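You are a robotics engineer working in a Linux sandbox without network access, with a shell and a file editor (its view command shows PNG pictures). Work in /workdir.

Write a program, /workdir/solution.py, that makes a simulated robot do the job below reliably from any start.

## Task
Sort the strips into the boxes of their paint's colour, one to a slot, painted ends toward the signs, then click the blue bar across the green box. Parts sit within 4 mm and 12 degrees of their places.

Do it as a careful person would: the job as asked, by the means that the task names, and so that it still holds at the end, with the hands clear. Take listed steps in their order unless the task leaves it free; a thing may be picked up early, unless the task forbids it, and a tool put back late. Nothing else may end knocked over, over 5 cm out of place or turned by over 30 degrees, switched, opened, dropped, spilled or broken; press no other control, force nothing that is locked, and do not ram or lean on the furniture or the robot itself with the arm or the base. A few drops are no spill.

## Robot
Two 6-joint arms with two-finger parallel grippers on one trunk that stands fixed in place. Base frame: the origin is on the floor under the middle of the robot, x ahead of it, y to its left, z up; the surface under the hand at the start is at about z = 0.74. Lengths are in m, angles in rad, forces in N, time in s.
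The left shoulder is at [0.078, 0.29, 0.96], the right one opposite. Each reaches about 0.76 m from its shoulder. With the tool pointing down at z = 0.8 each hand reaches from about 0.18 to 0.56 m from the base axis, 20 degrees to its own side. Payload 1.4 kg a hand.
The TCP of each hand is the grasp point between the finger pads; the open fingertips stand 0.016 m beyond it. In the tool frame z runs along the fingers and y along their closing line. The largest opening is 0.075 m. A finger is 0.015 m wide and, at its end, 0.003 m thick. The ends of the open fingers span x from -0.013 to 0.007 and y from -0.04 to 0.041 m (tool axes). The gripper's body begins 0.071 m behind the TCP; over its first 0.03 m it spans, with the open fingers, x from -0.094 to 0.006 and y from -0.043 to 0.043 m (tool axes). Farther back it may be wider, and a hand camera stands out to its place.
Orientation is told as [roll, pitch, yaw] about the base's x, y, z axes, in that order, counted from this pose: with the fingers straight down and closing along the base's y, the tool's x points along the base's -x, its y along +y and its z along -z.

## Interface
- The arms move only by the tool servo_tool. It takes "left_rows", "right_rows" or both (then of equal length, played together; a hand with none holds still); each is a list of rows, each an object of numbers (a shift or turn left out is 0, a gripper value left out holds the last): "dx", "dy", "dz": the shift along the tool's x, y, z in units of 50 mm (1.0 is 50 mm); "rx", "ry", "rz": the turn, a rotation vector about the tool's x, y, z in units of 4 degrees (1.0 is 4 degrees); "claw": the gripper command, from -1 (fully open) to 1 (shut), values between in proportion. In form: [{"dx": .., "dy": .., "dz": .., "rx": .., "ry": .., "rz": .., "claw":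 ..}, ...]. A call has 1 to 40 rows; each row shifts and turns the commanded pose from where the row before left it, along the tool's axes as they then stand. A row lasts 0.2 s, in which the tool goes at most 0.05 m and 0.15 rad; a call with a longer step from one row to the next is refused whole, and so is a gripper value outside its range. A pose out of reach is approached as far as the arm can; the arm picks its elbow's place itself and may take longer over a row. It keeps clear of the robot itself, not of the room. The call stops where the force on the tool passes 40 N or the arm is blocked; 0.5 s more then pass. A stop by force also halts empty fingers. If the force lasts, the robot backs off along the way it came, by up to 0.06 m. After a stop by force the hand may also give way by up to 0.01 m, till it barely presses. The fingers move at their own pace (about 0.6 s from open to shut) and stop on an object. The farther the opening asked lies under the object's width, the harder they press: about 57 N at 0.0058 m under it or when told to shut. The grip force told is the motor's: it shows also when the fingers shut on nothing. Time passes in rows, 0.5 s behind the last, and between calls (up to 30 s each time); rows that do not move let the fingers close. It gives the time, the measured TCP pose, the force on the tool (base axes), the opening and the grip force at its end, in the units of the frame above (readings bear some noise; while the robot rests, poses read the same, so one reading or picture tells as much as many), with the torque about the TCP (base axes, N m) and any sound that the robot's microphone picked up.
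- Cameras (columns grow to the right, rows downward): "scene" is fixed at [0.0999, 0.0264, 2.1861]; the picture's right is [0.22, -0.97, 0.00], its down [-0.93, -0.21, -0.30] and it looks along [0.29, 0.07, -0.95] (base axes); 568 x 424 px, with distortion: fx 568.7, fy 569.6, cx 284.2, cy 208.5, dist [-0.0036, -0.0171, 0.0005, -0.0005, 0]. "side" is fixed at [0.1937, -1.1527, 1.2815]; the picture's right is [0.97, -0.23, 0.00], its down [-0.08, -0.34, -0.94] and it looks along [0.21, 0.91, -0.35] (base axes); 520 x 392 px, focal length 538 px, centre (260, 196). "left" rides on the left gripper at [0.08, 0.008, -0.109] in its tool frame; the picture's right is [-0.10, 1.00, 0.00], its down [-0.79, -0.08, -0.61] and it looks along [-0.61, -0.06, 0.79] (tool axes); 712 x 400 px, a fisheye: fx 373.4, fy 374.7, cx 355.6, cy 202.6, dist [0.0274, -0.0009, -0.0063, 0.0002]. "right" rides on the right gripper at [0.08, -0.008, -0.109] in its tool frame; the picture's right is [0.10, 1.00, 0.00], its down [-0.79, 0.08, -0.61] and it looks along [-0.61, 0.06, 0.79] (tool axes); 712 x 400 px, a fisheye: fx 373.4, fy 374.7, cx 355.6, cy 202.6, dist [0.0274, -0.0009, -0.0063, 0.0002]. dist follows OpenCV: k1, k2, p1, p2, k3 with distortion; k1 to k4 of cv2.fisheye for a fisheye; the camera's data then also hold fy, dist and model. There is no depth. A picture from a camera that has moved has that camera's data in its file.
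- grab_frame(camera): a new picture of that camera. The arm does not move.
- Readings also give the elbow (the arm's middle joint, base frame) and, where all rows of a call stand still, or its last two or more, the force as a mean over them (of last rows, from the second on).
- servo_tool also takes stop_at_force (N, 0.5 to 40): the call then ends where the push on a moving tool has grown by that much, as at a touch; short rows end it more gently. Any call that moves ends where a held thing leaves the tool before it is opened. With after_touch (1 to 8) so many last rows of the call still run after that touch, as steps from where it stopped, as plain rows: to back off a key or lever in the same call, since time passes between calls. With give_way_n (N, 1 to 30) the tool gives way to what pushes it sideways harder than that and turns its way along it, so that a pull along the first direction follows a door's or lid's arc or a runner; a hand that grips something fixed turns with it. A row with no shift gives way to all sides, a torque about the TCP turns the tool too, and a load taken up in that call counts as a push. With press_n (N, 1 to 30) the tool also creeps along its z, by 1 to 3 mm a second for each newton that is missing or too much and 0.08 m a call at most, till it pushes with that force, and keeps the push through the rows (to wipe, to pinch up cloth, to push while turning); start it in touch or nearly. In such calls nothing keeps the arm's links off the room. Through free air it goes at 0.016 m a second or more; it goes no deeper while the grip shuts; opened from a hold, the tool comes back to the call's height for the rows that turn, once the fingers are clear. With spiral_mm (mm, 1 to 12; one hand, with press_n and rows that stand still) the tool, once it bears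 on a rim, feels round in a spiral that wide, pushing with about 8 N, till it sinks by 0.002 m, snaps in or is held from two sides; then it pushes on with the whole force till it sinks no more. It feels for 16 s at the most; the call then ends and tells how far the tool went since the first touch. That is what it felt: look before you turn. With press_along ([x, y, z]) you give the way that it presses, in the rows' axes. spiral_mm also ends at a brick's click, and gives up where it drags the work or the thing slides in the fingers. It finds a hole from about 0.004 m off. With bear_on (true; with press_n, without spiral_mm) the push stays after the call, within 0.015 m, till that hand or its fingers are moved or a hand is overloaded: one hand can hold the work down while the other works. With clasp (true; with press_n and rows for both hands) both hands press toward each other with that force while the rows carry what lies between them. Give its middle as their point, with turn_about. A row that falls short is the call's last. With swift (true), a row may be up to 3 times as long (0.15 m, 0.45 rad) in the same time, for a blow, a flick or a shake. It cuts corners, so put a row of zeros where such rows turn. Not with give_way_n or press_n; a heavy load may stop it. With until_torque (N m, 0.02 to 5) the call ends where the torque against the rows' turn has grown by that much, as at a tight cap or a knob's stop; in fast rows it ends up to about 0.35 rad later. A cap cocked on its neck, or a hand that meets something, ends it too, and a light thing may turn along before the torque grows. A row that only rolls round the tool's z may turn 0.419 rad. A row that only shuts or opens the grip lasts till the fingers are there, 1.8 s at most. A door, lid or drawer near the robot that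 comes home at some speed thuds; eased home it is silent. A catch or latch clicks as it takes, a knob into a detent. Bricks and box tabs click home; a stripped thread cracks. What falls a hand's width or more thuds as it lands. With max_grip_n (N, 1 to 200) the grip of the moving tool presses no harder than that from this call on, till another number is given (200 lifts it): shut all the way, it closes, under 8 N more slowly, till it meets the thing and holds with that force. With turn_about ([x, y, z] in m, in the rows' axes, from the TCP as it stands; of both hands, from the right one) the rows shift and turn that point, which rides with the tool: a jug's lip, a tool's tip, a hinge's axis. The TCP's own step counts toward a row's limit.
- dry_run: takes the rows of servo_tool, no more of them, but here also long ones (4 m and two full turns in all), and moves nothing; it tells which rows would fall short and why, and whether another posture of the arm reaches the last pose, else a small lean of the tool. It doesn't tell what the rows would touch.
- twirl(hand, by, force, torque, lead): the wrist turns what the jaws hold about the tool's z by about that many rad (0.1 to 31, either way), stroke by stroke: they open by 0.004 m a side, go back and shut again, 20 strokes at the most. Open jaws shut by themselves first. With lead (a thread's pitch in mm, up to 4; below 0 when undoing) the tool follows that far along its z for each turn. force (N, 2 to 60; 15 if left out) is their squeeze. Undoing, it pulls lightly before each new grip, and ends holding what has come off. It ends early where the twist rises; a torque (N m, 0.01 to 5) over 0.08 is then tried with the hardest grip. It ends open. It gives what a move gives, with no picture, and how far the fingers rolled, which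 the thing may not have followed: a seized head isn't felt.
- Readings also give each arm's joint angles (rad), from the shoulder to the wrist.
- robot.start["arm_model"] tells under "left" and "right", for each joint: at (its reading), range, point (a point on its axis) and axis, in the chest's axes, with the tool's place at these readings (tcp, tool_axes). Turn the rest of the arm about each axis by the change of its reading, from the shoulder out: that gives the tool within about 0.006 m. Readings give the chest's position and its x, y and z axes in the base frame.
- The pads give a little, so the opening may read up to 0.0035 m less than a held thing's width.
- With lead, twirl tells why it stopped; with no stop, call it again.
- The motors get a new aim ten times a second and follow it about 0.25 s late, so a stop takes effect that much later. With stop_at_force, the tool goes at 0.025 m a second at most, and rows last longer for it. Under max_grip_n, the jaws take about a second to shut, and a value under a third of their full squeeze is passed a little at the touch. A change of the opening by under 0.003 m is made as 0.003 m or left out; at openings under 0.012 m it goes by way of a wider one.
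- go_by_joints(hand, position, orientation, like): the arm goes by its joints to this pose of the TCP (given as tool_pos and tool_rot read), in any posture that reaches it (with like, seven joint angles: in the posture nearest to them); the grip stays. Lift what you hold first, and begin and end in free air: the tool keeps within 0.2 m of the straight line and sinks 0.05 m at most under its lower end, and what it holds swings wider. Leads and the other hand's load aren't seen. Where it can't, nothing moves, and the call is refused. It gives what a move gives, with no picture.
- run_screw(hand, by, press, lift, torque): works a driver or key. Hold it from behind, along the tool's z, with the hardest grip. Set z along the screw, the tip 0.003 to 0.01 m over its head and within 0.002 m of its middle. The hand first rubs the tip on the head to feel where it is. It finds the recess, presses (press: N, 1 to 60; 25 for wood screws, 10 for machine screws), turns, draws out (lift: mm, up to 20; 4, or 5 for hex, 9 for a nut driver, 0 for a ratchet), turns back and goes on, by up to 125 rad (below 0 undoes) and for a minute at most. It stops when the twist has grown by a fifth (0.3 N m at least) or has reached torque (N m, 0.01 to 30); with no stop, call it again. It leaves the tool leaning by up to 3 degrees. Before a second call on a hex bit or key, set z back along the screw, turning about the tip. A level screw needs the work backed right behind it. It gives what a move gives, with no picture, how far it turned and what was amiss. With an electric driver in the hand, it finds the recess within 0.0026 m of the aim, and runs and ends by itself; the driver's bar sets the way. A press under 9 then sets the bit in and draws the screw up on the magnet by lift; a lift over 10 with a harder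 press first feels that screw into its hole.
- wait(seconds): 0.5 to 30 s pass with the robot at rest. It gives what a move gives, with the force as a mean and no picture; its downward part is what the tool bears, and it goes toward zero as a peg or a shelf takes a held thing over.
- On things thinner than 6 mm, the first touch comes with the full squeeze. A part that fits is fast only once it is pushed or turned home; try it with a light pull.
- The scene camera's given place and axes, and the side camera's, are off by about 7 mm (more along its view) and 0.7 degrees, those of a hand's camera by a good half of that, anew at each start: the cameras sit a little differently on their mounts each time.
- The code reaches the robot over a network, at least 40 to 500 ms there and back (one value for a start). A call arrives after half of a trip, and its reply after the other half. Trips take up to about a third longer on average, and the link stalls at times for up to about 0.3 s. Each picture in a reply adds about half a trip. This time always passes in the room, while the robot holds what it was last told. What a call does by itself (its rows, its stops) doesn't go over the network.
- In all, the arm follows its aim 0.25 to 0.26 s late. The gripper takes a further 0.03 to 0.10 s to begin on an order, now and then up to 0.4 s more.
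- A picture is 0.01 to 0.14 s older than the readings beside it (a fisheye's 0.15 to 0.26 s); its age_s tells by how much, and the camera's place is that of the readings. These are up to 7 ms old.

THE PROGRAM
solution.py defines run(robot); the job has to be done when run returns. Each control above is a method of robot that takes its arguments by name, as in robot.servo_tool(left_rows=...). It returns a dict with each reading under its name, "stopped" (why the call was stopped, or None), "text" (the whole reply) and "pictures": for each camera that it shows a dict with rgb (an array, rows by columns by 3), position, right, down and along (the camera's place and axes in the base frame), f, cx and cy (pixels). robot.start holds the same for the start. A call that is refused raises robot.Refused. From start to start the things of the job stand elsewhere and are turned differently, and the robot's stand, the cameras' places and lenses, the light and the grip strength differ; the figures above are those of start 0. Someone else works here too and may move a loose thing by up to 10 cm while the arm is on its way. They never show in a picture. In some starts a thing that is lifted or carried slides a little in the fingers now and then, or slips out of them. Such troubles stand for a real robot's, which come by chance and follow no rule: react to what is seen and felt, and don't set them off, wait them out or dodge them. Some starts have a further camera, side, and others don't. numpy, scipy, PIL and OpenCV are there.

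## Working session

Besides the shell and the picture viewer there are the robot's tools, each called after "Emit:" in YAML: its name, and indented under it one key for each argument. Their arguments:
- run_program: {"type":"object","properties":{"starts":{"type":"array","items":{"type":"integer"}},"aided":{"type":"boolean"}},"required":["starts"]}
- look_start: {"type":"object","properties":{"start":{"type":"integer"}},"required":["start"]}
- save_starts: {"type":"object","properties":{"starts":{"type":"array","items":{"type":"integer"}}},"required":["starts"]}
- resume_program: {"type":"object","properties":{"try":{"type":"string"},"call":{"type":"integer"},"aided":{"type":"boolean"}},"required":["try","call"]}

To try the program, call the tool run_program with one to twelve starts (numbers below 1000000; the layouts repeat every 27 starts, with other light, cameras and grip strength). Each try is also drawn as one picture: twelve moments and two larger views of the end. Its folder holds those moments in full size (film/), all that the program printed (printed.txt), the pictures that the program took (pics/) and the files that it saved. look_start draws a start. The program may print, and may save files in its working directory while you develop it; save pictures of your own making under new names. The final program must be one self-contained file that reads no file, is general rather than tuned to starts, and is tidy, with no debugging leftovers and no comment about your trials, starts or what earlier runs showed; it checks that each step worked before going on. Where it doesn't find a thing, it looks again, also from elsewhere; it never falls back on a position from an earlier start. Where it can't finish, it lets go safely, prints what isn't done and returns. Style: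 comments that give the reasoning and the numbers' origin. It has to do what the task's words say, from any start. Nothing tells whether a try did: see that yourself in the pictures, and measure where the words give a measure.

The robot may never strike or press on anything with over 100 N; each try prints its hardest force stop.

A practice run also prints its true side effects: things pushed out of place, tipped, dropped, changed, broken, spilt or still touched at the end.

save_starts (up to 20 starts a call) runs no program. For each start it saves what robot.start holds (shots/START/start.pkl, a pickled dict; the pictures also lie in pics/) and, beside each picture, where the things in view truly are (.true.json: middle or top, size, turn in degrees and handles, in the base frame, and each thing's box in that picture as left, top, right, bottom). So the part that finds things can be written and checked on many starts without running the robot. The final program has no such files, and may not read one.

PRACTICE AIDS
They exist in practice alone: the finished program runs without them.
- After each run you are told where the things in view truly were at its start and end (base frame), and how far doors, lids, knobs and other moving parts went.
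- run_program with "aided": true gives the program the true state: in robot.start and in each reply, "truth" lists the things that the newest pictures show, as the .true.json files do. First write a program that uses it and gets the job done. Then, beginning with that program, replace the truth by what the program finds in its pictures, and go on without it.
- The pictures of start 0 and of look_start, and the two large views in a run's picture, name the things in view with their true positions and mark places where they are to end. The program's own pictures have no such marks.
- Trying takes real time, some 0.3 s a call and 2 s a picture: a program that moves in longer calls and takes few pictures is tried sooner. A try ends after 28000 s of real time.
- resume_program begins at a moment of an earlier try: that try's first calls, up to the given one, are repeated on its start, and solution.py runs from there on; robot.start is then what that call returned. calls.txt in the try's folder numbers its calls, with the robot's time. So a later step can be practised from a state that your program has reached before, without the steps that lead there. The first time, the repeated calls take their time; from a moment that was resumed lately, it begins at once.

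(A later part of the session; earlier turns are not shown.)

```bash
cd /workdir; ls; wc -l src/*; cat build.sh; cat dev/t_run.py; cat src/a_geo.py src/b_vision.py
```

```text
build.sh
dev
old
pics
runs
shots
solution.py
src
start0
tools.py
v
  126 src/a_geo.py
  292 src/b_vision.py
  189 src/c_shapes.py
  200 src/d_arm.py
  257 src/e_job.py
  210 src/f_strips.py
  320 src/g_bar.py
 1594 total
#!/bin/bash
# build.sh [extra files]: the source parts plus the logging wrapper
cd /workdir; cat src/[a-z]_*.py "$@" dev/wrap.py > solution.py; python -c "import solution"


def run(robot):
    table = Table(robot)
    table.survey()
    Strips(table).sort()
    Bar(table).fit()
    table.use(None)
"""Sort the strips into their boxes, then click the blue bar across the green box.

The arm's readings are off by millimetres and degrees, and a slot leaves 2 mm of play.  So every
fine move is steered by the hand's own camera: the edges of a known shape (fingers, rack, boxes,
strip, bar) are fitted to the picture, which gives that thing's pose relative to the fingers.

Poses are 4 x 4 matrices in metres.  Shapes are given in millimetres, as measured in hand-camera
pictures.  A strip's and the bar's x runs along them, z is up.
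"""
from contextlib import suppress
from copy import copy
from functools import partial
from itertools import product

import cv2
import numpy as np
from scipy.ndimage import gaussian_filter1d
from scipy.optimize import least_squares
from scipy.spatial.transform import Rotation

MM = 0.001
DEG = np.pi / 180
TABLE = 0.74


# ---------------------------------------------------------------------------------- geometry

def pose(rotation=np.eye(3), position=(0, 0, 0)):
    result = np.eye(4)
    result[:3, :3], result[:3, 3] = rotation, position
    return result


def shift(x=0.0, y=0.0, z=0.0):
    return pose(position=(x, y, z))


def turn(roll=0.0, pitch=0.0, yaw=0.0):
    return pose(Rotation.from_euler("xyz", [roll, pitch, yaw]).as_matrix())


def raised(frame, height):
    return shift(z=height) @ frame


def inverse(frame):
    return pose(frame[:3, :3].T, -frame[:3, :3].T @ frame[:3, 3])


def carry(frame, points):
    return np.asarray(points) @ frame[:3, :3].T + frame[:3, 3]


def from_step(step):
    """A pose from six numbers: a shift and a rotation vector."""
    return pose(Rotation.from_rotvec(step[3:]).as_matrix(), step[:3])


def to_step(frame):
    return np.r_[frame[:3, 3], Rotation.from_matrix(frame[:3, :3]).as_rotvec()]


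def heading(frame):
    return np.arctan2(frame[1, 0], frame[0, 0])


def levelled(frame):
    return shift(*frame[:3, 3]) @ turn(yaw=heading(frame))


def between(start, end, length, angle):
    """Poses on the straight way from start (left out) to end, in steps of at most this size."""
    step = to_step(inverse(start) @ end)
    count = int(max(np.linalg.norm(step[:3]) / length, np.linalg.norm(step[3:]) / angle)) + 1
    return [start @ from_step(step * (i + 1) / count) for i in range(count)]


# ---------------------------------------------------------------------------------- kinematics

DOWN = pose(np.diag([-1.0, 1.0, -1.0]))  # the tool with its fingers straight down
# Link lengths and joint ranges from robot.start["arm_model"].  The joints are counted here as:
# swing, shoulder, elbow (0 is straight), wrist pitch, wrist side and wrist roll.
SHOULDER = np.array([0.06, 0.30, 0.96])
SHOULDER_OUT, UPPER_ARM, FOREARM, WRIST = 0.020, 0.264, 0.2523, 0.0737
WRIST_TO_TCP = np.array([0.0434, 0.0, 0.1665])
# The ranges are cut by 0.04 rad, and the elbow stays bent by 0.2 rad, which costs 3 mm of reach.
LOWEST = np.array([-2.5, -1.49, 0.20, -1.25, -1.49, -2.02])
HIGHEST = np.array([2.5, 2.02, 2.77, 1.73, 1.49, 2.02])


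def joints_for(tool, side, least_bend=0.0):
    """The joint angles for a tool pose, or a stack of poses, and the reach to spare."""
    x, y, z = np.moveaxis(tool[..., :3, :], -2, 0)
    wrist = [axis @ [*-WRIST_TO_TCP, 1] - at for axis, at in zip((x, y, z), SHOULDER * [1, side, 1])]
    swing = np.arctan2(wrist[1], wrist[0])
    # The parts of the tool's three axes that point outward, across and up.
    x, y, upward = (np.moveaxis(part, -1, 0) for part in (x, y, z))
    outward, across = x * np.cos(swing) + y * np.sin(swing), y * np.cos(swing) - x * np.sin(swing)
    pitch = np.arctan2(-outward[2], -upward[2])
    out = np.hypot(wrist[0], wrist[1]) + WRIST * np.sin(pitch) - SHOULDER_OUT
    up = wrist[2] + WRIST * np.cos(pitch)
    span = np.hypot(out, up)
    elbow = np.arccos(np.clip((span ** 2 - UPPER_ARM ** 2 - FOREARM ** 2)
                              / (2 * UPPER_ARM * FOREARM), -1, np.cos(least_bend)))
    shoulder = np.arctan2(out, up) - np.arctan2(FOREARM * np.sin(elbow),
                                                UPPER_ARM + FOREARM * np.cos(elbow))
    behind = upward[2] * outward - outward[2] * upward
    angles = [swing, shoulder, elbow, np.pi + pitch - shoulder - elbow,
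              np.arcsin(np.clip(across[2], -1, 1)), np.arctan2(behind[1], behind[0])]
    return np.stack(angles, -1), UPPER_ARM + FOREARM - span


def tool_for(angles, side):
    swing, shoulder, elbow, wrist, lean, roll = angles
    pitch = shoulder + elbow + wrist - np.pi
    links = np.array([UPPER_ARM, FOREARM, -WRIST])
    slopes = [shoulder, shoulder + elbow, pitch]
    return (shift(*SHOULDER * [1, side, 1]) @ turn(yaw=swing)
            @ shift(SHOULDER_OUT + links @ np.sin(slopes), 0, links @ np.cos(slopes))
            @ turn(lean, pitch) @ turn(yaw=roll) @ DOWN @ shift(*WRIST_TO_TCP))


def tilted(tilt, roll=0.0):
    """The tool with its fingers leaning ahead by tilt, and rolled about the line ahead."""
    return turn(roll=roll) @ turn(pitch=-tilt) @ DOWN


# ---------------------------------------------------------------------------------- pictures

class View:
    """A picture, its lens and the camera's pose."""

    def __init__(self, picture, camera=None):
        self.rgb = picture["rgb"]
        self.image = cv2.GaussianBlur(self.rgb.astype(np.float32), (0, 0), 0.5)
        self.focal = np.array([picture["f"], picture.get("fy", picture["f"])])
        self.centre = np.array([picture["cx"], picture["cy"]])
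        self.dist = np.array(picture.get("dist", [0.0] * 5))
        self.fisheye = picture.get("model") == "fisheye"
        if camera is None:
            axes = np.array([picture["right"], picture["down"], picture["along"]]).T
            camera = pose(Rotation.from_matrix(axes).as_matrix(), picture["position"])
        self.camera = camera
        self.blind = np.zeros(self.rgb.shape[:2], bool)  # where the hand itself is in the way
        self.screens = []  # the poses and blocks of other things that may be in the way

    def project(self, points):
        """Pixels of points in the camera's frame, by OpenCV's lens models."""
        flat, depth, k = points[..., :2], points[..., 2:], self.dist
        if self.fisheye:
            radius = np.linalg.norm(flat, axis=-1, keepdims=True) + 1e-12
            angle = np.arctan2(radius, depth)
            flat = flat / radius * angle * np.polyval([*k[::-1], 1], angle ** 2)
        else:
            flat = flat / np.maximum(depth, 1e-3)
            square = np.minimum((flat ** 2).sum(-1, keepdims=True), 1.5)
            flat = flat * np.polyval([k[4], k[1], k[0], 1], square)
        return flat * self.focal + self.centre

    def pixels(self, frame, points):
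        return self.project(carry(inverse(self.camera) @ frame, points))

    def shows(self, frame, points):
        """Which of the points lie in the picture and not behind the hand or a screen."""
        pixels = np.round(self.pixels(frame, points)).astype(int)
        limit = np.array(self.blind.shape[::-1]) - 4
        inside = ((pixels > 3) & (pixels < limit)).all(-1)
        ahead = carry(inverse(self.camera) @ frame, points)[..., 2] > 0.02
        pixels = np.clip(pixels, 0, limit)
        shown = inside & ahead & ~self.blind[pixels[..., 1], pixels[..., 0]]
        for screen, blocks in self.screens:
            shown &= ~self.hides(screen, blocks, carry(inverse(screen) @ frame, points))
        return shown

    def hides(self, frame, blocks, points):
        """Which points lie behind the blocks (pairs of corners).  Both are given in this frame."""
        points = points[..., None, :]
        sight = (inverse(frame) @ self.camera)[:3, 3] - points + 1e-9
        low, high = (blocks[:, 0] - points) / sight, (blocks[:, 1] - points) / sight
        enter, leave = np.minimum(low, high).max(-1), np.maximum(low, high).min(-1)
        return ((enter < leave) & (leave > 0) & (enter < 1)).any(-1)

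    def balanced(self):
        """The image without the colour cast that its greys show."""
        top = self.image.max(2)
        grey = (top - self.image.min(2) < 0.25 * top) & (top > 30) & (top < 200)
        cast = np.median(self.image[grey], 0) if grey.any() else np.ones(3)
        return (self.image * cast.mean() / cast).astype(np.float32)

    def colours(self):
        """Masks of the job's colours."""
        hue, rich, light = cv2.split(cv2.cvtColor(self.balanced() / 255, cv2.COLOR_RGB2HSV))
        hue = (hue + 60) % 360 - 60
        return {name: ((hue > h0) & (hue < h1) & (rich > r0) & (rich <= r1) & (light > 0.07))
                .astype(np.float32) for name, (h0, h1, r0, r1) in HUES.items()}

    def only_blue(self):
        """This view with all else blacked out, so that the bar's shadow makes no edge."""
        image, view = self.balanced(), copy(self)
        blueness = (image[..., 2] - image[..., :2].max(2)) / (image[..., 2] + 20)
        view.image = image * np.clip((blueness - 0.07) / 0.13, 0, 1)[..., None]
        return view

    def hide_blue(self):
        """Pass over what the bar covers."""
        self.blind |= cv2.dilate(self.only_blue().image.max(2), np.ones((5, 5))) > 10


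# Hue (degrees) and saturation of each material, with room for the cameras' differences.
HUES = {"yellow": (38, 68, 0.55, 1), "green": (95, 165, 0.30, 1), "red": (-20, 9, 0.55, 1),
        "brown": (2, 32, 0.22, 0.65), "blue": (214, 240, 0.2, 1)}


def sample(image, pixels):
    """The image's values at a two-dimensional array of pixels."""
    pixels = pixels.astype(np.float32)
    return cv2.remap(image, pixels[..., 0], pixels[..., 1], cv2.INTER_LINEAR)


class Shape:
    """Sample points along a thing's straight edges, and the blocks that can hide them."""

    def __init__(self):
        # A row holds a point, the edge's direction, the side that is lighter, and a weight.
        self.rows = np.zeros((0, 10))
        self.blocks = np.zeros((0, 2, 3))

    def edge(self, start, end, lighter=(0, 0, 0), weight=1.0, spacing=4.0):
        start, way = np.array(start, float), np.subtract(end, start)
        length = np.linalg.norm(way)
        count = max(1, round(length / spacing))
        parts = 0.5 + ((np.arange(count) + 0.5) / count - 0.5) * max(0.5, 1 - 1.6 / length)
        rest = np.tile([*way / length, *lighter, weight], (count, 1))
        self.rows = np.r_[self.rows, np.c_[(start + parts[:, None] * way) * MM, rest]]

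    def face(self, x0, x1, y0, y1, z, sides="xXyY", lighter=1, **style):
        """Edges of a level face, which is lit from above; lighter=-1 if it is a hole in one."""
        for side, start, end, inward in (("x", (x0, y0, z), (x0, y1, z), (lighter, 0, 0)),
                                         ("X", (x1, y0, z), (x1, y1, z), (-lighter, 0, 0)),
                                         ("y", (x0, y0, z), (x1, y0, z), (0, lighter, 0)),
                                         ("Y", (x0, y1, z), (x1, y1, z), (0, -lighter, 0))):
            if side in sides:
                self.edge(start, end, inward, **style)

    def block(self, x0, x1, y0, y1, z0, z1):
        # Shrunk a little, so that it doesn't hide its own edges.
        corners = np.array([[x0, y0, z0], [x1, y1, z1]]) + [[0.3], [-0.3]]
        self.blocks = np.r_[self.blocks, corners[None] * MM]

    def seen(self, view, frame):
        """The rows that the view can show with the thing at this pose."""
        rows = self.rows[view.shows(frame, self.rows[:, :3])]
        return rows[~view.hides(frame, self.blocks, rows[:, :3])]


class Crossings:
    """The picture's edge strength on short lines across each visible sample point of a shape."""

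    def __init__(self, view, shape, frame, reach):
        rows = shape.seen(view, frame)
        if len(rows) < 8:  # too little in view: a weightless stand-in keeps the sums defined
            rows = shape.rows[:8] * np.r_[np.ones(9), 0]
        self.view, self.points, self.weight = view, rows[:, :3], rows[:, 9]
        self.pixels = view.pixels(frame, self.points)
        along = view.pixels(frame, self.points + 1e-4 * rows[:, 3:6]) - self.pixels
        along /= np.linalg.norm(along, axis=1, keepdims=True) + 1e-12
        self.normal = along[:, ::-1] * [-1, 1]
        lighter = np.sign(self.across(frame, self.points + 1e-4 * rows[:, 6:9]))
        steps = np.arange(-reach - 1, reach + 1.01, 0.5)
        line = self.pixels[:, None] + steps[:, None] * self.normal[:, None]
        colour = sum(sample(view.image, line + k * along[:, None]) for k in (-1.2, 0, 1.2)) / 3
        light, white = colour.max(2), colour.min(2)
        slope = np.linalg.norm(colour[:, 4:] - colour[:, :-4], axis=2) / 2
        # Bare metal counts as lighter than paint if it is clearly whiter.
        wrong_way = (((light[:, 4:] - light[:, :-4]) * lighter[:, None] < 0)
                     & ((white[:, 4:] - white[:, :-4]) * lighter[:, None] < 12))
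        self.steps = steps[2:-2]
        self.slope = np.where(wrong_way, 0.25, 1) * slope / (light.mean(1, keepdims=True) + 30)
        middle = self.slope[:, 1:-1]
        is_peak = (middle >= self.slope[:, :-2]) & (middle > self.slope[:, 2:])
        self.peaks = np.pad(middle * is_peak, ((0, 0), (1, 1)))

    def across(self, frame, points):
        return ((self.view.pixels(frame, points) - self.pixels) * self.normal).sum(1)

    def gains(self, frame):
        """How far each point moves across its edge for a small step of the thing."""
        now = self.across(frame, self.points)
        gain = np.stack([(self.across(frame, self.points + 1e-5 * axis) - now) / 1e-5
                         for axis in np.eye(3)], 1)
        return np.c_[gain, np.cross(self.points, gain)]

    def nearest(self):
        """For each point the offset of the best edge near it, and how much to trust that."""
        nearness = np.exp(-(self.steps / self.steps[-1]) ** 2)
        k = np.argmax(np.sqrt(self.peaks) * nearness, 1).clip(1, len(self.steps) - 2)
        i = np.arange(len(k))
        before, at, after = (self.slope[i, k + j] for j in (-1, 0, 1))
        fraction = np.clip((before - after) / np.minimum(before - 2 * at + after, -1e-9), -1, 1)
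        return self.steps[k] + fraction / 4, self.weight * clearness(self.peaks[i, k])

    def share(self, within=1.0):
        """The share of the points that have an edge within so many pixels."""
        offset, trust = self.nearest()
        return trust[abs(offset) < within].sum() / (self.weight.sum() + 1e-9)


def clearness(slope):
    """0 for the slope that grain gives, 1 for a plain edge."""
    return np.clip((slope - 0.015) / 0.05, 0, 1)


def spread(position, angle):
    """Six doubts from one or three in mm and one or three in degrees."""
    return np.r_[np.ones(3) * position * MM, np.ones(3) * angle * DEG]


def fit(view, shape, guess, doubt):
    """The thing's pose near a guess, and the share of its edges that are found there.

    doubt holds how far the guess may be off, along and about the thing's axes.  Many poses within
    it climb toward the picture's edges; the best one is then refined by least squares.
    """
    reach = 30
    cut = Crossings(view, shape, guess, reach)
    gains, stiffness = cut.gains(guess), np.diag(1 / doubt ** 2)
    pull = gains @ np.linalg.inv(gains.T * cut.weight @ gains + stiffness)
    steps = np.random.default_rng(0).normal(size=(150, 6)) * doubt
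    steps[0] = 0

    def at(table):
        columns = np.round(2 * (steps @ gains.T + reach)).astype(int).clip(0, 4 * reach)
        return table[np.arange(len(gains)), columns] * cut.weight

    for blur in (3, 2, 1.2):
        smeared = gaussian_filter1d(clearness(cut.peaks), 2 * blur, axis=1, mode="constant")
        merit = np.log(5 * blur * smeared + 0.25)
        uphill = np.gradient(merit, 0.5, axis=1) * blur ** 2
        for _ in range(8):
            steps = steps + 2 * at(uphill) @ pull
    best = np.argmax(at(merit).sum(1) - ((steps / doubt) ** 2).sum(1) / 2)
    return refine(view, shape, guess @ from_step(steps[best]), guess, doubt)


def refine(view, shape, frame, guess, doubt, reaches=(5, 3, 2, 2)):
    stiffness = np.diag(0.3 / doubt ** 2)  # an edge is good to about half a pixel
    for reach in reaches:
        cut = Crossings(view, shape, frame, reach)
        offset, trust = cut.nearest()
        for _ in range(3):
            miss, gains = cut.across(frame, cut.points) - offset, cut.gains(frame)
            weighted = gains.T * trust / (1 + (4 * miss / reach) ** 2)
            strain = stiffness @ to_step(inverse(guess) @ frame)
            frame = frame @ from_step(-np.linalg.solve(weighted @ gains + stiffness,
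                                                       weighted @ miss + strain))
    return frame, Crossings(view, shape, frame, 2).share()


def search(view, shape, guess):
    """As fit, for a guess that is centimetres and degrees off: sweeps the shape over 100 pixels."""
    image = cv2.GaussianBlur(view.image, (0, 0), 1.4)
    dx, dy = cv2.Sobel(image, -1, 1, 0) / 8, cv2.Sobel(image, -1, 0, 1) / 8
    edges = np.stack([np.linalg.norm(dx * np.cos(a) + dy * np.sin(a), axis=2)
                      for a in np.arange(8) * np.pi / 8]) / (image.max(2) + 30)
    edges = np.minimum(edges, 0.06)
    edges -= 0.7 * edges.mean(0)
    cut = Crossings(view, shape, guess, 1)
    points, normal = carry(inverse(view.camera) @ guess, cut.points[::3]), cut.normal[::3]
    way = np.round(np.arctan2(normal[:, 1], normal[:, 0]) * 8 / np.pi).astype(int) % 8
    sweep = np.mgrid[-50:51:2.5, -50:51:2.5].reshape(2, -1).T / view.focal[0]
    found = []
    for twist in (-0.06, -0.03, 0, 0.03, 0.06):
        turns = Rotation.from_rotvec(np.c_[sweep, np.full(len(sweep), twist)]).as_matrix()
        pixels = view.project(points @ turns.transpose(0, 2, 1)).round().astype(int)
        pixels = pixels.clip(0, np.array(view.blind.shape[::-1]) - 1)
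        best = np.argmax(edges[way, pixels[..., 1], pixels[..., 0]] @ cut.weight[::3])
        turned = view.camera @ pose(turns[best]) @ inverse(view.camera) @ guess
        found.append(fit(view, shape, turned, spread(7, 1.5)))
    return best_in_row(view, shape, best_of(found), (-2, -1, 1, 2))


def best_of(results):
    return max(results, key=lambda result: result[1])


def best_in_row(view, shape, result, slots=(-1, 1)):
    """Combs repeat with every slot, so a fit has to beat its neighbours."""
    return best_of([result] + [fit(view, shape, result[0] @ shift(y=count * PITCH * MM),
                                   spread(3, 1)) for count in slots])


def spot(view, patches, height, yaws, area):
    """Find a level pattern of coloured patches: its pose, good to a centimetre, and its score.

    A patch is (colour, half length, y from, y to); the 20 mm around it count against it.
    """
    cell = 3 * MM
    x, y = np.mgrid[area[0]:area[1]:cell, area[2]:area[3]:cell]
    ground = np.stack([x, y, np.full_like(x, TABLE + height * MM)], -1)
    pixels, shown = view.pixels(np.eye(4), ground), view.shows(np.eye(4), ground)
    colours = view.colours()
    maps = [sample(colours[patch[0]], pixels) * shown for patch in patches]
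    size = max(np.hypot(length, max(-y0, y1)) for _, length, y0, y1 in patches) // 3 + 10
    u, v = np.mgrid[-size:size + 1, -size:size + 1] * 3
    best = (None, -np.inf)
    for yaw in yaws:
        along, aside = u * np.cos(yaw) + v * np.sin(yaw), v * np.cos(yaw) - u * np.sin(yaw)
        score = 0
        for ground_map, (_, length, y0, y1) in zip(maps, patches):
            outside = np.maximum.reduce([abs(along) - length, y0 - aside, aside - y1]) / 3
            patch, around = np.clip(0.5 - outside, 0, 1), np.clip(7 - outside, 0, 1)
            kernel = (2 * patch - around) / patch.sum() / len(patches)
            score = score + cv2.filter2D(ground_map, -1, kernel, borderType=cv2.BORDER_CONSTANT)
        peak = np.unravel_index(np.argmax(score), score.shape)
        if score[peak] > best[1]:
            best = (shift(x[peak], y[peak], TABLE) @ turn(yaw=yaw), score[peak])
    return best
```

```bash
cd /workdir; cat src/c_shapes.py src/d_arm.py
```

```text
# ---------------------------------------------------------------------------------- the things

HALF_STRIP, STRIP_HEIGHT, BORDER = 86, 12, 41  # the paint begins at the border
PITCH, COMB = 22, 56  # from slot to slot, and from the middle to each of the two combs
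RACK_SLOTS = (3.5 - np.arange(8)) * PITCH
RACK_SEAT = 26  # height of a strip's middle in a rack
BOXES = {"yellow": (163, 4), "green": (0, 8), "red": (-163, 4)}  # y of the middle, slots
BOX_SLOTS = {colour: y + ((count - 1) / 2 - np.arange(count)) * PITCH
             for colour, (y, count) in BOXES.items()}
BOX_FOOT = 5.5  # the boxes' frame lies this far above the table, in their mounting plate
BOX_SEAT, RIM, NOTCH, SIGN = 21, 35, 27.3, 60
BOX_PATCHES = [(colour, 90, y - 11 * count - 10, y + 11 * count + 10)
               for colour, (y, count) in BOXES.items()]
RACK_PATCHES = [("brown", 80, -90, 90)]
HALF_BAR, BAR_SIDE, BEAM = 102.2, 11, 8  # the beam's half length, width and height
BAR_MIDDLE, BAR_SEAT = 16, 36.3  # height of the beam's middle on its legs, and in the notches
BAR_ENDS = np.array([[-HALF_BAR, 0, 0], [HALF_BAR, 0, 0]]) * MM
BAR_PATCHES = [("blue", 102, -14, 14)]  # its top and one side
# What the hand has to keep clear of, as blocks between two corners.  The signs count as thick, or
# they would slip through between the balls that stand for the hand.
BOX_BULK = np.array([[(-104, -221, -99), (104, 221, 2)], [(-91, -218, -99), (91, 218, RIM)]]
                    + [[(70, y - 43, -99), (93, y + 43, SIGN)] for y, _ in BOXES.values()]) * MM
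RACK_BULK = np.array([[(-95, -93, -99), (60, 93, 9)], [(-87, -92, -99), (87, 92, 32)]]) * MM
BODY_BULK = np.array([[(-200, -500, 0), (175, 500, 860)]]) * MM  # as dry_run tells it

# Corners of the finger at +y, counted from its inner face: the tip's edge, the inner face's back
# and front edges, the outer outline, and points that close its shadow in the picture.
FINGER = np.array([[5.6, 0, 16.5], [6.0, 2.1, 16.6], [-6.1, -0.4, 12.7], [-42.6, 1.6, -29.6],
                   [7.0, -0.3, 9.0], [7.8, 3.4, -57.9], [7.2, 3.0, 13.2], [7.4, 7.5, -12.7],
                   [7.6, 25.0, -55.0], [7.8, 24.8, -64.1], [7, 25, -90], [7, 0, -90],
                   [-50, 0, -60], [-2, 0, 17]])
TIP = FINGER[0] * MM  # the lowest corner of a finger that leans ahead
# Balls (x, y, z, radius) that enclose that finger, and the gripper's rail, the wrist and the
# camera.  Measured in side-camera pictures.
FINGER_BALLS = np.array([(4, 0, 13, 3), (3, 0.5, 2, 5), (2, 1.5, -10, 6), (1, 3.5, -20, 7),
                         (0, 7, -31, 8), (0, 12, -42, 8), (0, 16, -55, 9), (-20, 3.5, -20, 7),
                         (-18, 9, -36, 8), (-35, 9, -35, 8), (-22, 16, -55, 9), (-45, 16, -55, 9),
                         (-65, 17, -62, 10), (-85, 17, -62, 10)]) * MM
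BODY_BALLS = np.array([(x, y, -78, 9) for x in (0, -22, -44, -65, -86) for y in (-35, 35)]
                      + [(-43, 0, -120, 30), (45, 0, -118, 12), (88, 0, -120, 22)]) * MM


def hand_balls(tool, opening=35 * MM):
    """The centres and radii of the hand's balls, for a tool pose or a stack of them."""
    finger = FINGER_BALLS + [0, opening / 2, 0, 0]
    balls = np.r_[finger, finger * [1, -1, 1, 1], BODY_BALLS]
    return balls[:, :3] @ np.swapaxes(tool[..., :3, :3], -1, -2) + tool[..., None, :3, 3], balls[:, 3]


def clearance(frame, bulk, points):
    """How far each point lies outside a thing's blocks."""
    points = carry(inverse(frame), points)[..., None, :]
    outside = np.maximum(bulk[:, 0] - points, points - bulk[:, 1])
    return (np.linalg.norm(outside.clip(0), axis=-1) + outside.max(-1).clip(None, 0)).min(-1)


def finger_corners(opening):
    return [(FINGER + [0, opening / MM / 2, 0]) * [1, side, 1] for side in (1, -1)]


def finger_shape(opening):
    shape = Shape()
    for corner in finger_corners(opening):
        for start, end, weight, spacing in ((0, 1, 3, 0.5), (2, 3, 1, 2), (4, 5, 0.3, 2),
                                            (6, 7, 1, 1), (7, 8, 1, 1), (8, 9, 0.5, 1)):
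            shape.edge(corner[start], corner[end], weight=weight, spacing=spacing)
    return shape


def finger_shadow(view, tool, opening):
    """The pixels that the fingers and the gripper's rail cover."""
    mask = np.zeros(view.blind.shape, np.uint8)
    for corners in finger_corners(opening):
        pixels = view.pixels(tool, corners * MM).round().astype(np.int32)
        for part in ([0, 1, 2, 3, 4, 5, 6, 7, 13], [3, 5, 7, 8, 9, 10, 11, 12]):
            cv2.fillConvexPoly(mask, cv2.convexHull(pixels[part]), 1)
    mask[int(view.pixels(tool, [7 * MM, 0, -60 * MM])[1]):] = 1
    return cv2.dilate(mask, np.ones((7, 7))) > 0


def add_combs(shape, slots, y0, y1, foot, top, mouth):
    for x in (-COMB, COMB):
        shape.block(x - 4, x + 4, y0, y1, 0, top - 4)
        shape.edge((x - 4, y0, foot), (x - 4, y1, foot), (-1, 0, 0), weight=0.4)
        for start, end in zip(np.r_[slots + mouth, y0], np.r_[y1, slots - mouth]):
            shape.face(x - 4, x + 4, start, end, top, "xX")
            shape.face(x - 4, x + 4, start, end, top, "yY", spacing=3)


def add_strip(shape, y, z):
    """A strip on edge.  Only its top shows well: the sides mirror what is around them."""
    top = z + STRIP_HEIGHT / 2
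    shape.face(-HALF_STRIP, HALF_STRIP, y - 1.1, y + 1.1, top, "yY")
    shape.block(-HALF_STRIP, HALF_STRIP, y - 1.1, y + 1.1, top - STRIP_HEIGHT, top)


def strip_shape(ends=False):
    """One strip; if asked, with its ends and the border of its paint, which lies toward +x."""
    shape = Shape()
    add_strip(shape, 0, 0)
    if ends:
        shape.face(-HALF_STRIP, HALF_STRIP, -1.1, 1.1, 6, "xX", weight=3, spacing=0.5)
        shape.edge((BORDER, -1.1, 6), (BORDER, 1.1, 6), weight=3, spacing=0.5)
    return shape


def near_end(view, strip, within=4.5):
    """How far along the strip its bare end shows from where it should, and how plainly.

    The end face mirrors its surroundings, but the top is always whiter than it.  The face's lower
    edge lies 7 mm away in the picture; only on the dark table may the search reach that far.
    """
    offsets = np.arange(-within, within, 0.1)
    points = np.stack(np.broadcast_arrays(offsets - HALF_STRIP, [[-0.4], [0], [0.4]], 6), -1)
    white = sample(view.image, view.pixels(strip, points * MM)).mean(0).min(1)
    rise = gaussian_filter1d(np.log(white + 30), 3, order=1) * 10
    return offsets[np.argmax(rise)] * MM, rise.max()


def bar_shape():
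    """The ends weigh most: they alone tell where it lies lengthwise."""
    shape = Shape()
    for z, sides, weight, spacing in ((BEAM, "xX", 1, 1.5), (BEAM, "yY", 0.3, 4),
                                      (-BEAM, "yY", 0.15, 4), (-BAR_MIDDLE, "xX", 0.5, 2)):
        shape.face(-HALF_BAR, HALF_BAR, -BAR_SIDE, BAR_SIDE, z, sides, 0, weight=weight,
                   spacing=spacing)
    shape.block(-HALF_BAR, HALF_BAR, -BAR_SIDE, BAR_SIDE, -BEAM, BEAM)
    for x in (-HALF_BAR, HALF_BAR):
        shape.block(*sorted((x, x * 0.97)), -BAR_SIDE, BAR_SIDE, -BAR_MIDDLE, BEAM)
        for y in (-BAR_SIDE, BAR_SIDE):
            shape.edge((x, y, -BAR_MIDDLE), (x, y, BEAM), weight=0.5, spacing=3)
    return shape


def rack_shape(filled):
    shape = Shape()
    shape.face(-94.7, 60, -92.2, 92.2, 8.6, "xyY", lighter=0)
    add_combs(shape, RACK_SLOTS, -91, 91, 8.6, 29.3, 3.45)
    for y in filled:
        add_strip(shape, y, RACK_SEAT)
    return shape


def paint_seen(view, rack):
    """For each slot, colour and end (far, near): how many points of that paint show."""
    colours = view.colours()
    points = np.array([[[(end * x, y, RACK_SEAT + 6) for x in range(48, 82, 3)]
                        for end in (1, -1)] for y in RACK_SLOTS]).reshape(16, -1, 3) * MM
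    pixels, shown = view.pixels(rack, points), view.shows(rack, points)
    return np.stack([(sample(colours[colour], pixels) * shown).sum(1).reshape(8, 2)
                     for colour in BOXES], 1)


def paint_named(votes):
    """A slot's colour, and whether its painted end points ahead."""
    colour, end = np.unravel_index(np.argmax(votes), votes.shape)
    return list(BOXES)[colour], end == 0


def boxes_shape(filled=()):
    shape = Shape()
    inner, outer = 88, 90.4
    for colour, (y, count) in BOXES.items():
        near, far = 11 * count + 7, 11 * count + 10.2
        shape.face(-outer, outer, y - far, y + far, RIM, "xX")
        shape.face(-inner, inner, y - near, y + near, RIM, "xX", lighter=-1)
        walls = [(-inner, inner, RIM)]
        if colour == "green":
            walls = [(-inner, -12, RIM), (-10.5, 10.5, NOTCH), (12, inner, RIM)]
        for x0, x1, top in walls:
            for y0, y1 in ((y - far, y - near), (y + near, y + far)):
                shape.face(x0, x1, y0, y1, top, "yY")
                shape.block(x0, x1, y0, y1, 0, top)
        for x0, x1, top in ((-outer, -inner, RIM), (inner, outer, RIM), (-outer, outer, 4.4)):
            shape.block(x0, x1, y - far, y + far, 0, top)
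        shape.face(-outer, outer, y - far, y + far, 2, lighter=0, weight=0.5)
        shape.face(-inner, inner, y - near, y + near, 4.4, weight=0.3)
        add_combs(shape, BOX_SLOTS[colour], y - near, y + near, 4.4, 24, 3.15)
        sign = [(outer, y + side * 42.25, z) for side, z in ((1, RIM), (1, SIGN), (-1, SIGN),
                                                             (-1, RIM))]
        for start, end in zip(sign, sign[1:]):
            shape.edge(start, end, weight=0.3)
        shape.block(outer, outer + 2, y - 42.25, y + 42.25, RIM, SIGN)
    shape.face(-104, 104, -220.8, 220.8, 2, weight=0.5)
    for y in filled:
        add_strip(shape, y, BOX_SEAT)
    return shape


# ---------------------------------------------------------------------------------- the arms

# In rad, to either side: how far a link trails its motor's reading (the gears' play), and how far
# the aim has to lead before the link follows (that play and the friction's dead band).
PLAY = np.array([2.4, 1.4, 0.9, 1.1, 1.3, 0.7]) / 1000
LEAD = PLAY + np.array([1.2, 4.5, 4.0, 8.0, 8.5, 8.5]) / 1000
STIFFNESS = np.array([400, 400, 280, 14, 14, 14])  # N m per rad, from readings under load
WIDE_OPEN = 75 * MM
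CLEAR = TABLE + 78 * MM  # 12 mm above the signs


class Trouble(Exception):
    """A step did not work out."""


class Moved(Trouble):
    """A thing is not where it was last seen."""


class Dropped(Trouble):
    """The hand has lost what it held."""


class Arm:
    """One arm and its camera.  Poses given to it and by it are true ones, not readings."""

    def __init__(self, robot, name):
        self.robot, self.name = robot, name
        self.side = 1 if name == "left" else -1
        self.offsets = np.zeros(6)  # true joint angles less the read ones
        self.droop = np.zeros(6)  # how far the joints rest short of their aim, friction apart
        self.lead = np.zeros(6)
        self.angles = np.zeros(6)
        self.snaps = 0  # how many it has heard
        self.read(robot.start)
        self.aim = self.reading
        self.mount = inverse(self.reading) @ View(robot.start["pictures"][name]).camera
        self.held = None  # the pose of what it holds, in the tool's frame

    def listen(self, reply):
        self.snaps += "snap" in str(reply.get("heard"))
        return reply

    def read(self, reply):
        self.reply = reply
        self.reading = (shift(*reply[self.name + "_tool_pos"])
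                        @ turn(*reply[self.name + "_tool_rot"]) @ DOWN)
        motors = joints_for(self.reading, self.side)[0]
        self.angles = np.clip(self.angles, motors - PLAY, motors + PLAY)
        self.opening = reply[self.name + "_opening"]
        self.force = np.array(reply[self.name + "_force"])

    @property
    def tool(self):
        return tool_for(self.angles + self.offsets, self.side)

    def angles_for(self, tool):
        return joints_for(tool, self.side, LOWEST[2] + self.offsets[2] + 0.01)[0] - self.offsets

    def ease(self, tool):
        """How far the pose lies within the joints' ranges, in rad; 1 mm of reach counts 0.01."""
        angles, spare = joints_for(tool, self.side)
        angles = angles - self.offsets
        return np.minimum(10 * (spare - 8 * MM), np.minimum(angles - LOWEST, HIGHEST - angles).min(-1))

    def facing(self, frame):
        """A level pose at this one's place, with its x pointing away from the shoulder."""
        x, y = frame[:2, 3] - SHOULDER[:2] * [1, self.side]
        return shift(*frame[:3, 3]) @ turn(yaw=np.arctan2(y, x))

    def look(self):
        picture = self.listen(self.robot.grab_frame(camera=self.name))["pictures"][self.name]
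        view = View(picture, self.tool @ self.mount)
        view.blind = finger_shadow(view, self.tool, self.opening)
        return view

    def find_mount(self, view):
        """The camera sits a little askew on the hand: the open fingers in its picture tell how."""
        view.blind[:] = False
        fingers, share = fit(view, finger_shape(self.opening), self.tool, spread(4, 0.4))
        note('mount', self.name, share, to_step(inverse(self.tool) @ fingers) * 1000)
        if share < 0.7:
            return False
        self.mount = inverse(fingers) @ view.camera
        view.camera = self.tool @ self.mount
        view.blind = finger_shadow(view, self.tool, self.opening)
        return True

    def play(self, aims, opening=None, **options):
        """Send a run of joint aims, and check that the robot went through with them."""
        rows, last = [], self.aim
        for angles in aims:
            # Kept within the ranges, so that the robot's aim stays the one reckoned here.
            aim = tool_for(np.clip(angles, LOWEST, HIGHEST), self.side)
            for goal in between(last, aim, 0.048, 0.14):
                step = to_step(inverse(last) @ goal) / np.repeat([0.05, 4 * DEG], 3)
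                rows.append(dict(zip(("dx", "dy", "dz", "rx", "ry", "rz"), step.tolist())))
                last = goal
        if opening is not None:
            rows[0]["claw"] = float(1 - 2 * opening / WIDE_OPEN)
        self.aim = last
        for first in range(0, len(rows), 40):
            reply = self.robot.servo_tool(**{self.name + "_rows": rows[first:first + 40]},
                                          **options)
            self.read(self.listen(reply))
            stopped = reply["stopped"] or "out of reach" in reply["text"]
            if stopped:
                self.aim, self.lead, self.droop = self.reading, np.zeros(6), np.zeros(6)
            # Shut on a strip the fingers read 1 mm, on nothing 0.
            if self.held is not None and self.opening < 0.5 * MM:
                self.held = None
                raise Dropped(f"the {self.name} hand is empty")
            if stopped:
                raise Trouble(f"the {self.name} arm was stopped")

    def follow(self, path, opening=None, rest=2, free=True, bearing=0):
        """Go through these poses, one a row, with the aim leading by the friction."""
        aims, angles = [], self.angles
        for tool in path:
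            wanted = np.clip(self.angles_for(tool), LOWEST, HIGHEST)
            self.lead = np.clip(self.lead + 4 * (wanted - angles), -LEAD, LEAD)
            angles = wanted
            aims.append(angles + self.lead + self.droop + bearing)
        self.play(aims + aims[-1:] * rest, opening)
        if free and rest:
            self.droop = np.clip(self.droop + 0.35 * (angles - self.angles), -0.03, 0.03)

    def move(self, *tools, speed=0.2, before=(), **options):
        """Go straight to each pose in turn, at this speed in m/s."""
        path = [self.tool, *before]
        for goal in tools:
            # The arm follows 0.25 s late: a row's pause lets it reach each corner.
            path += between(path[-1], goal, speed / 5, min(0.12, 0.8 * speed)) + [goal]
        self.follow(path[1:-1], **options)

    def lowest(self, tool):
        """The height of the lowest point of the hand and of what it holds."""
        centres, radii = hand_balls(tool)
        low = (centres[:, 2] - radii).min()
        if self.held is None:
            return low
        return min(low, carry(tool @ self.held, BAR_ENDS)[:, 2].min() - BAR_MIDDLE * MM)

    def travel(self, goal, **options):
        """A long way.  It is made joint by joint, so that the wrist turns the way round that its
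        range allows.  That tilts the hand, so each pose is raised to keep clear of the signs."""
        def clear(tool):
            return raised(tool, max(0, CLEAR - self.lowest(tool)))

        start, end = clear(self.tool), clear(goal)
        first, last = self.angles_for(start), self.angles_for(end)
        count = int(max(*abs(last - first) / 0.1, np.linalg.norm((end - start)[:3, 3]) / 0.035)) + 1
        way = [clear(tool_for(angles + self.offsets, self.side))
               for angles in np.linspace(first, last, count + 1)]
        self.move(goal, before=between(self.tool, start, 0.03, 0.1) + way + way[-1:], **options)

    def press(self, force, depth=14 * MM, way=(0, 0, -1), step=1.5 * MM):
        """Push the aim on in small steps until the hand is borne with this force, or a snap
        sounds.  Says whether one of them came."""
        start, snaps = self.tool, self.snaps
        for gone in np.arange(step, depth, step):
            goal = shift(*np.multiply(way, gone)) @ start
            self.follow([goal], rest=1, free=False)
            note('press', (goal[2, 3] - self.tool[2, 3]) * 1000, self.tool[:3, 3] * 1000, self.force)
            if self.force[2] > force or self.snaps > snaps:
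                return True
        return False

    def bearing(self, force):
        """How far the joints' aims must lead for the fingertip to bear down with this force.
        Aiming lower instead would bend the soft wrist, and tilt the hand."""
        heights = [carry(tool_for(self.angles + change, self.side), TIP)[2]
                   for change in np.r_[np.zeros((1, 6)), 1e-4 * np.eye(6)]]
        return force * (heights[0] - np.array(heights[1:])) / 1e-4 / STIFFNESS

    def relax(self):
        """Stop pushing: aim at where the arm is."""
        self.lead = np.zeros(6)
        self.play([self.angles + self.droop] * 2)

    def grip(self, opening, rest=2):
        rows = 4 if abs(opening - self.opening) > 20 * MM else rest
        self.play([joints_for(self.aim, self.side)[0]] * rows, opening)

    def rise(self, speed=0.2):
        """Go straight up, clear of the signs."""
        if self.lowest(self.tool) < CLEAR - 5 * MM:
            self.move(raised(self.tool, CLEAR - self.lowest(self.tool)), speed=speed, rest=0)

    def miss(self, goal, points, frame=np.eye(4)):
        """How far points of the tool lie from where they would at goal, along the frame's axes."""
        return (carry(self.tool, points) - carry(goal, points)) @ frame[:3, :3]

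    def settle(self, goal, points, within, frame=np.eye(4)):
        """Move until the points are this near their goals.  Stick and slip take a few tries."""
        for _ in range(6):
            if (abs(self.miss(goal, points, frame)) <= within).all():
                break
            self.move(goal, speed=0.04, rest=1)
```

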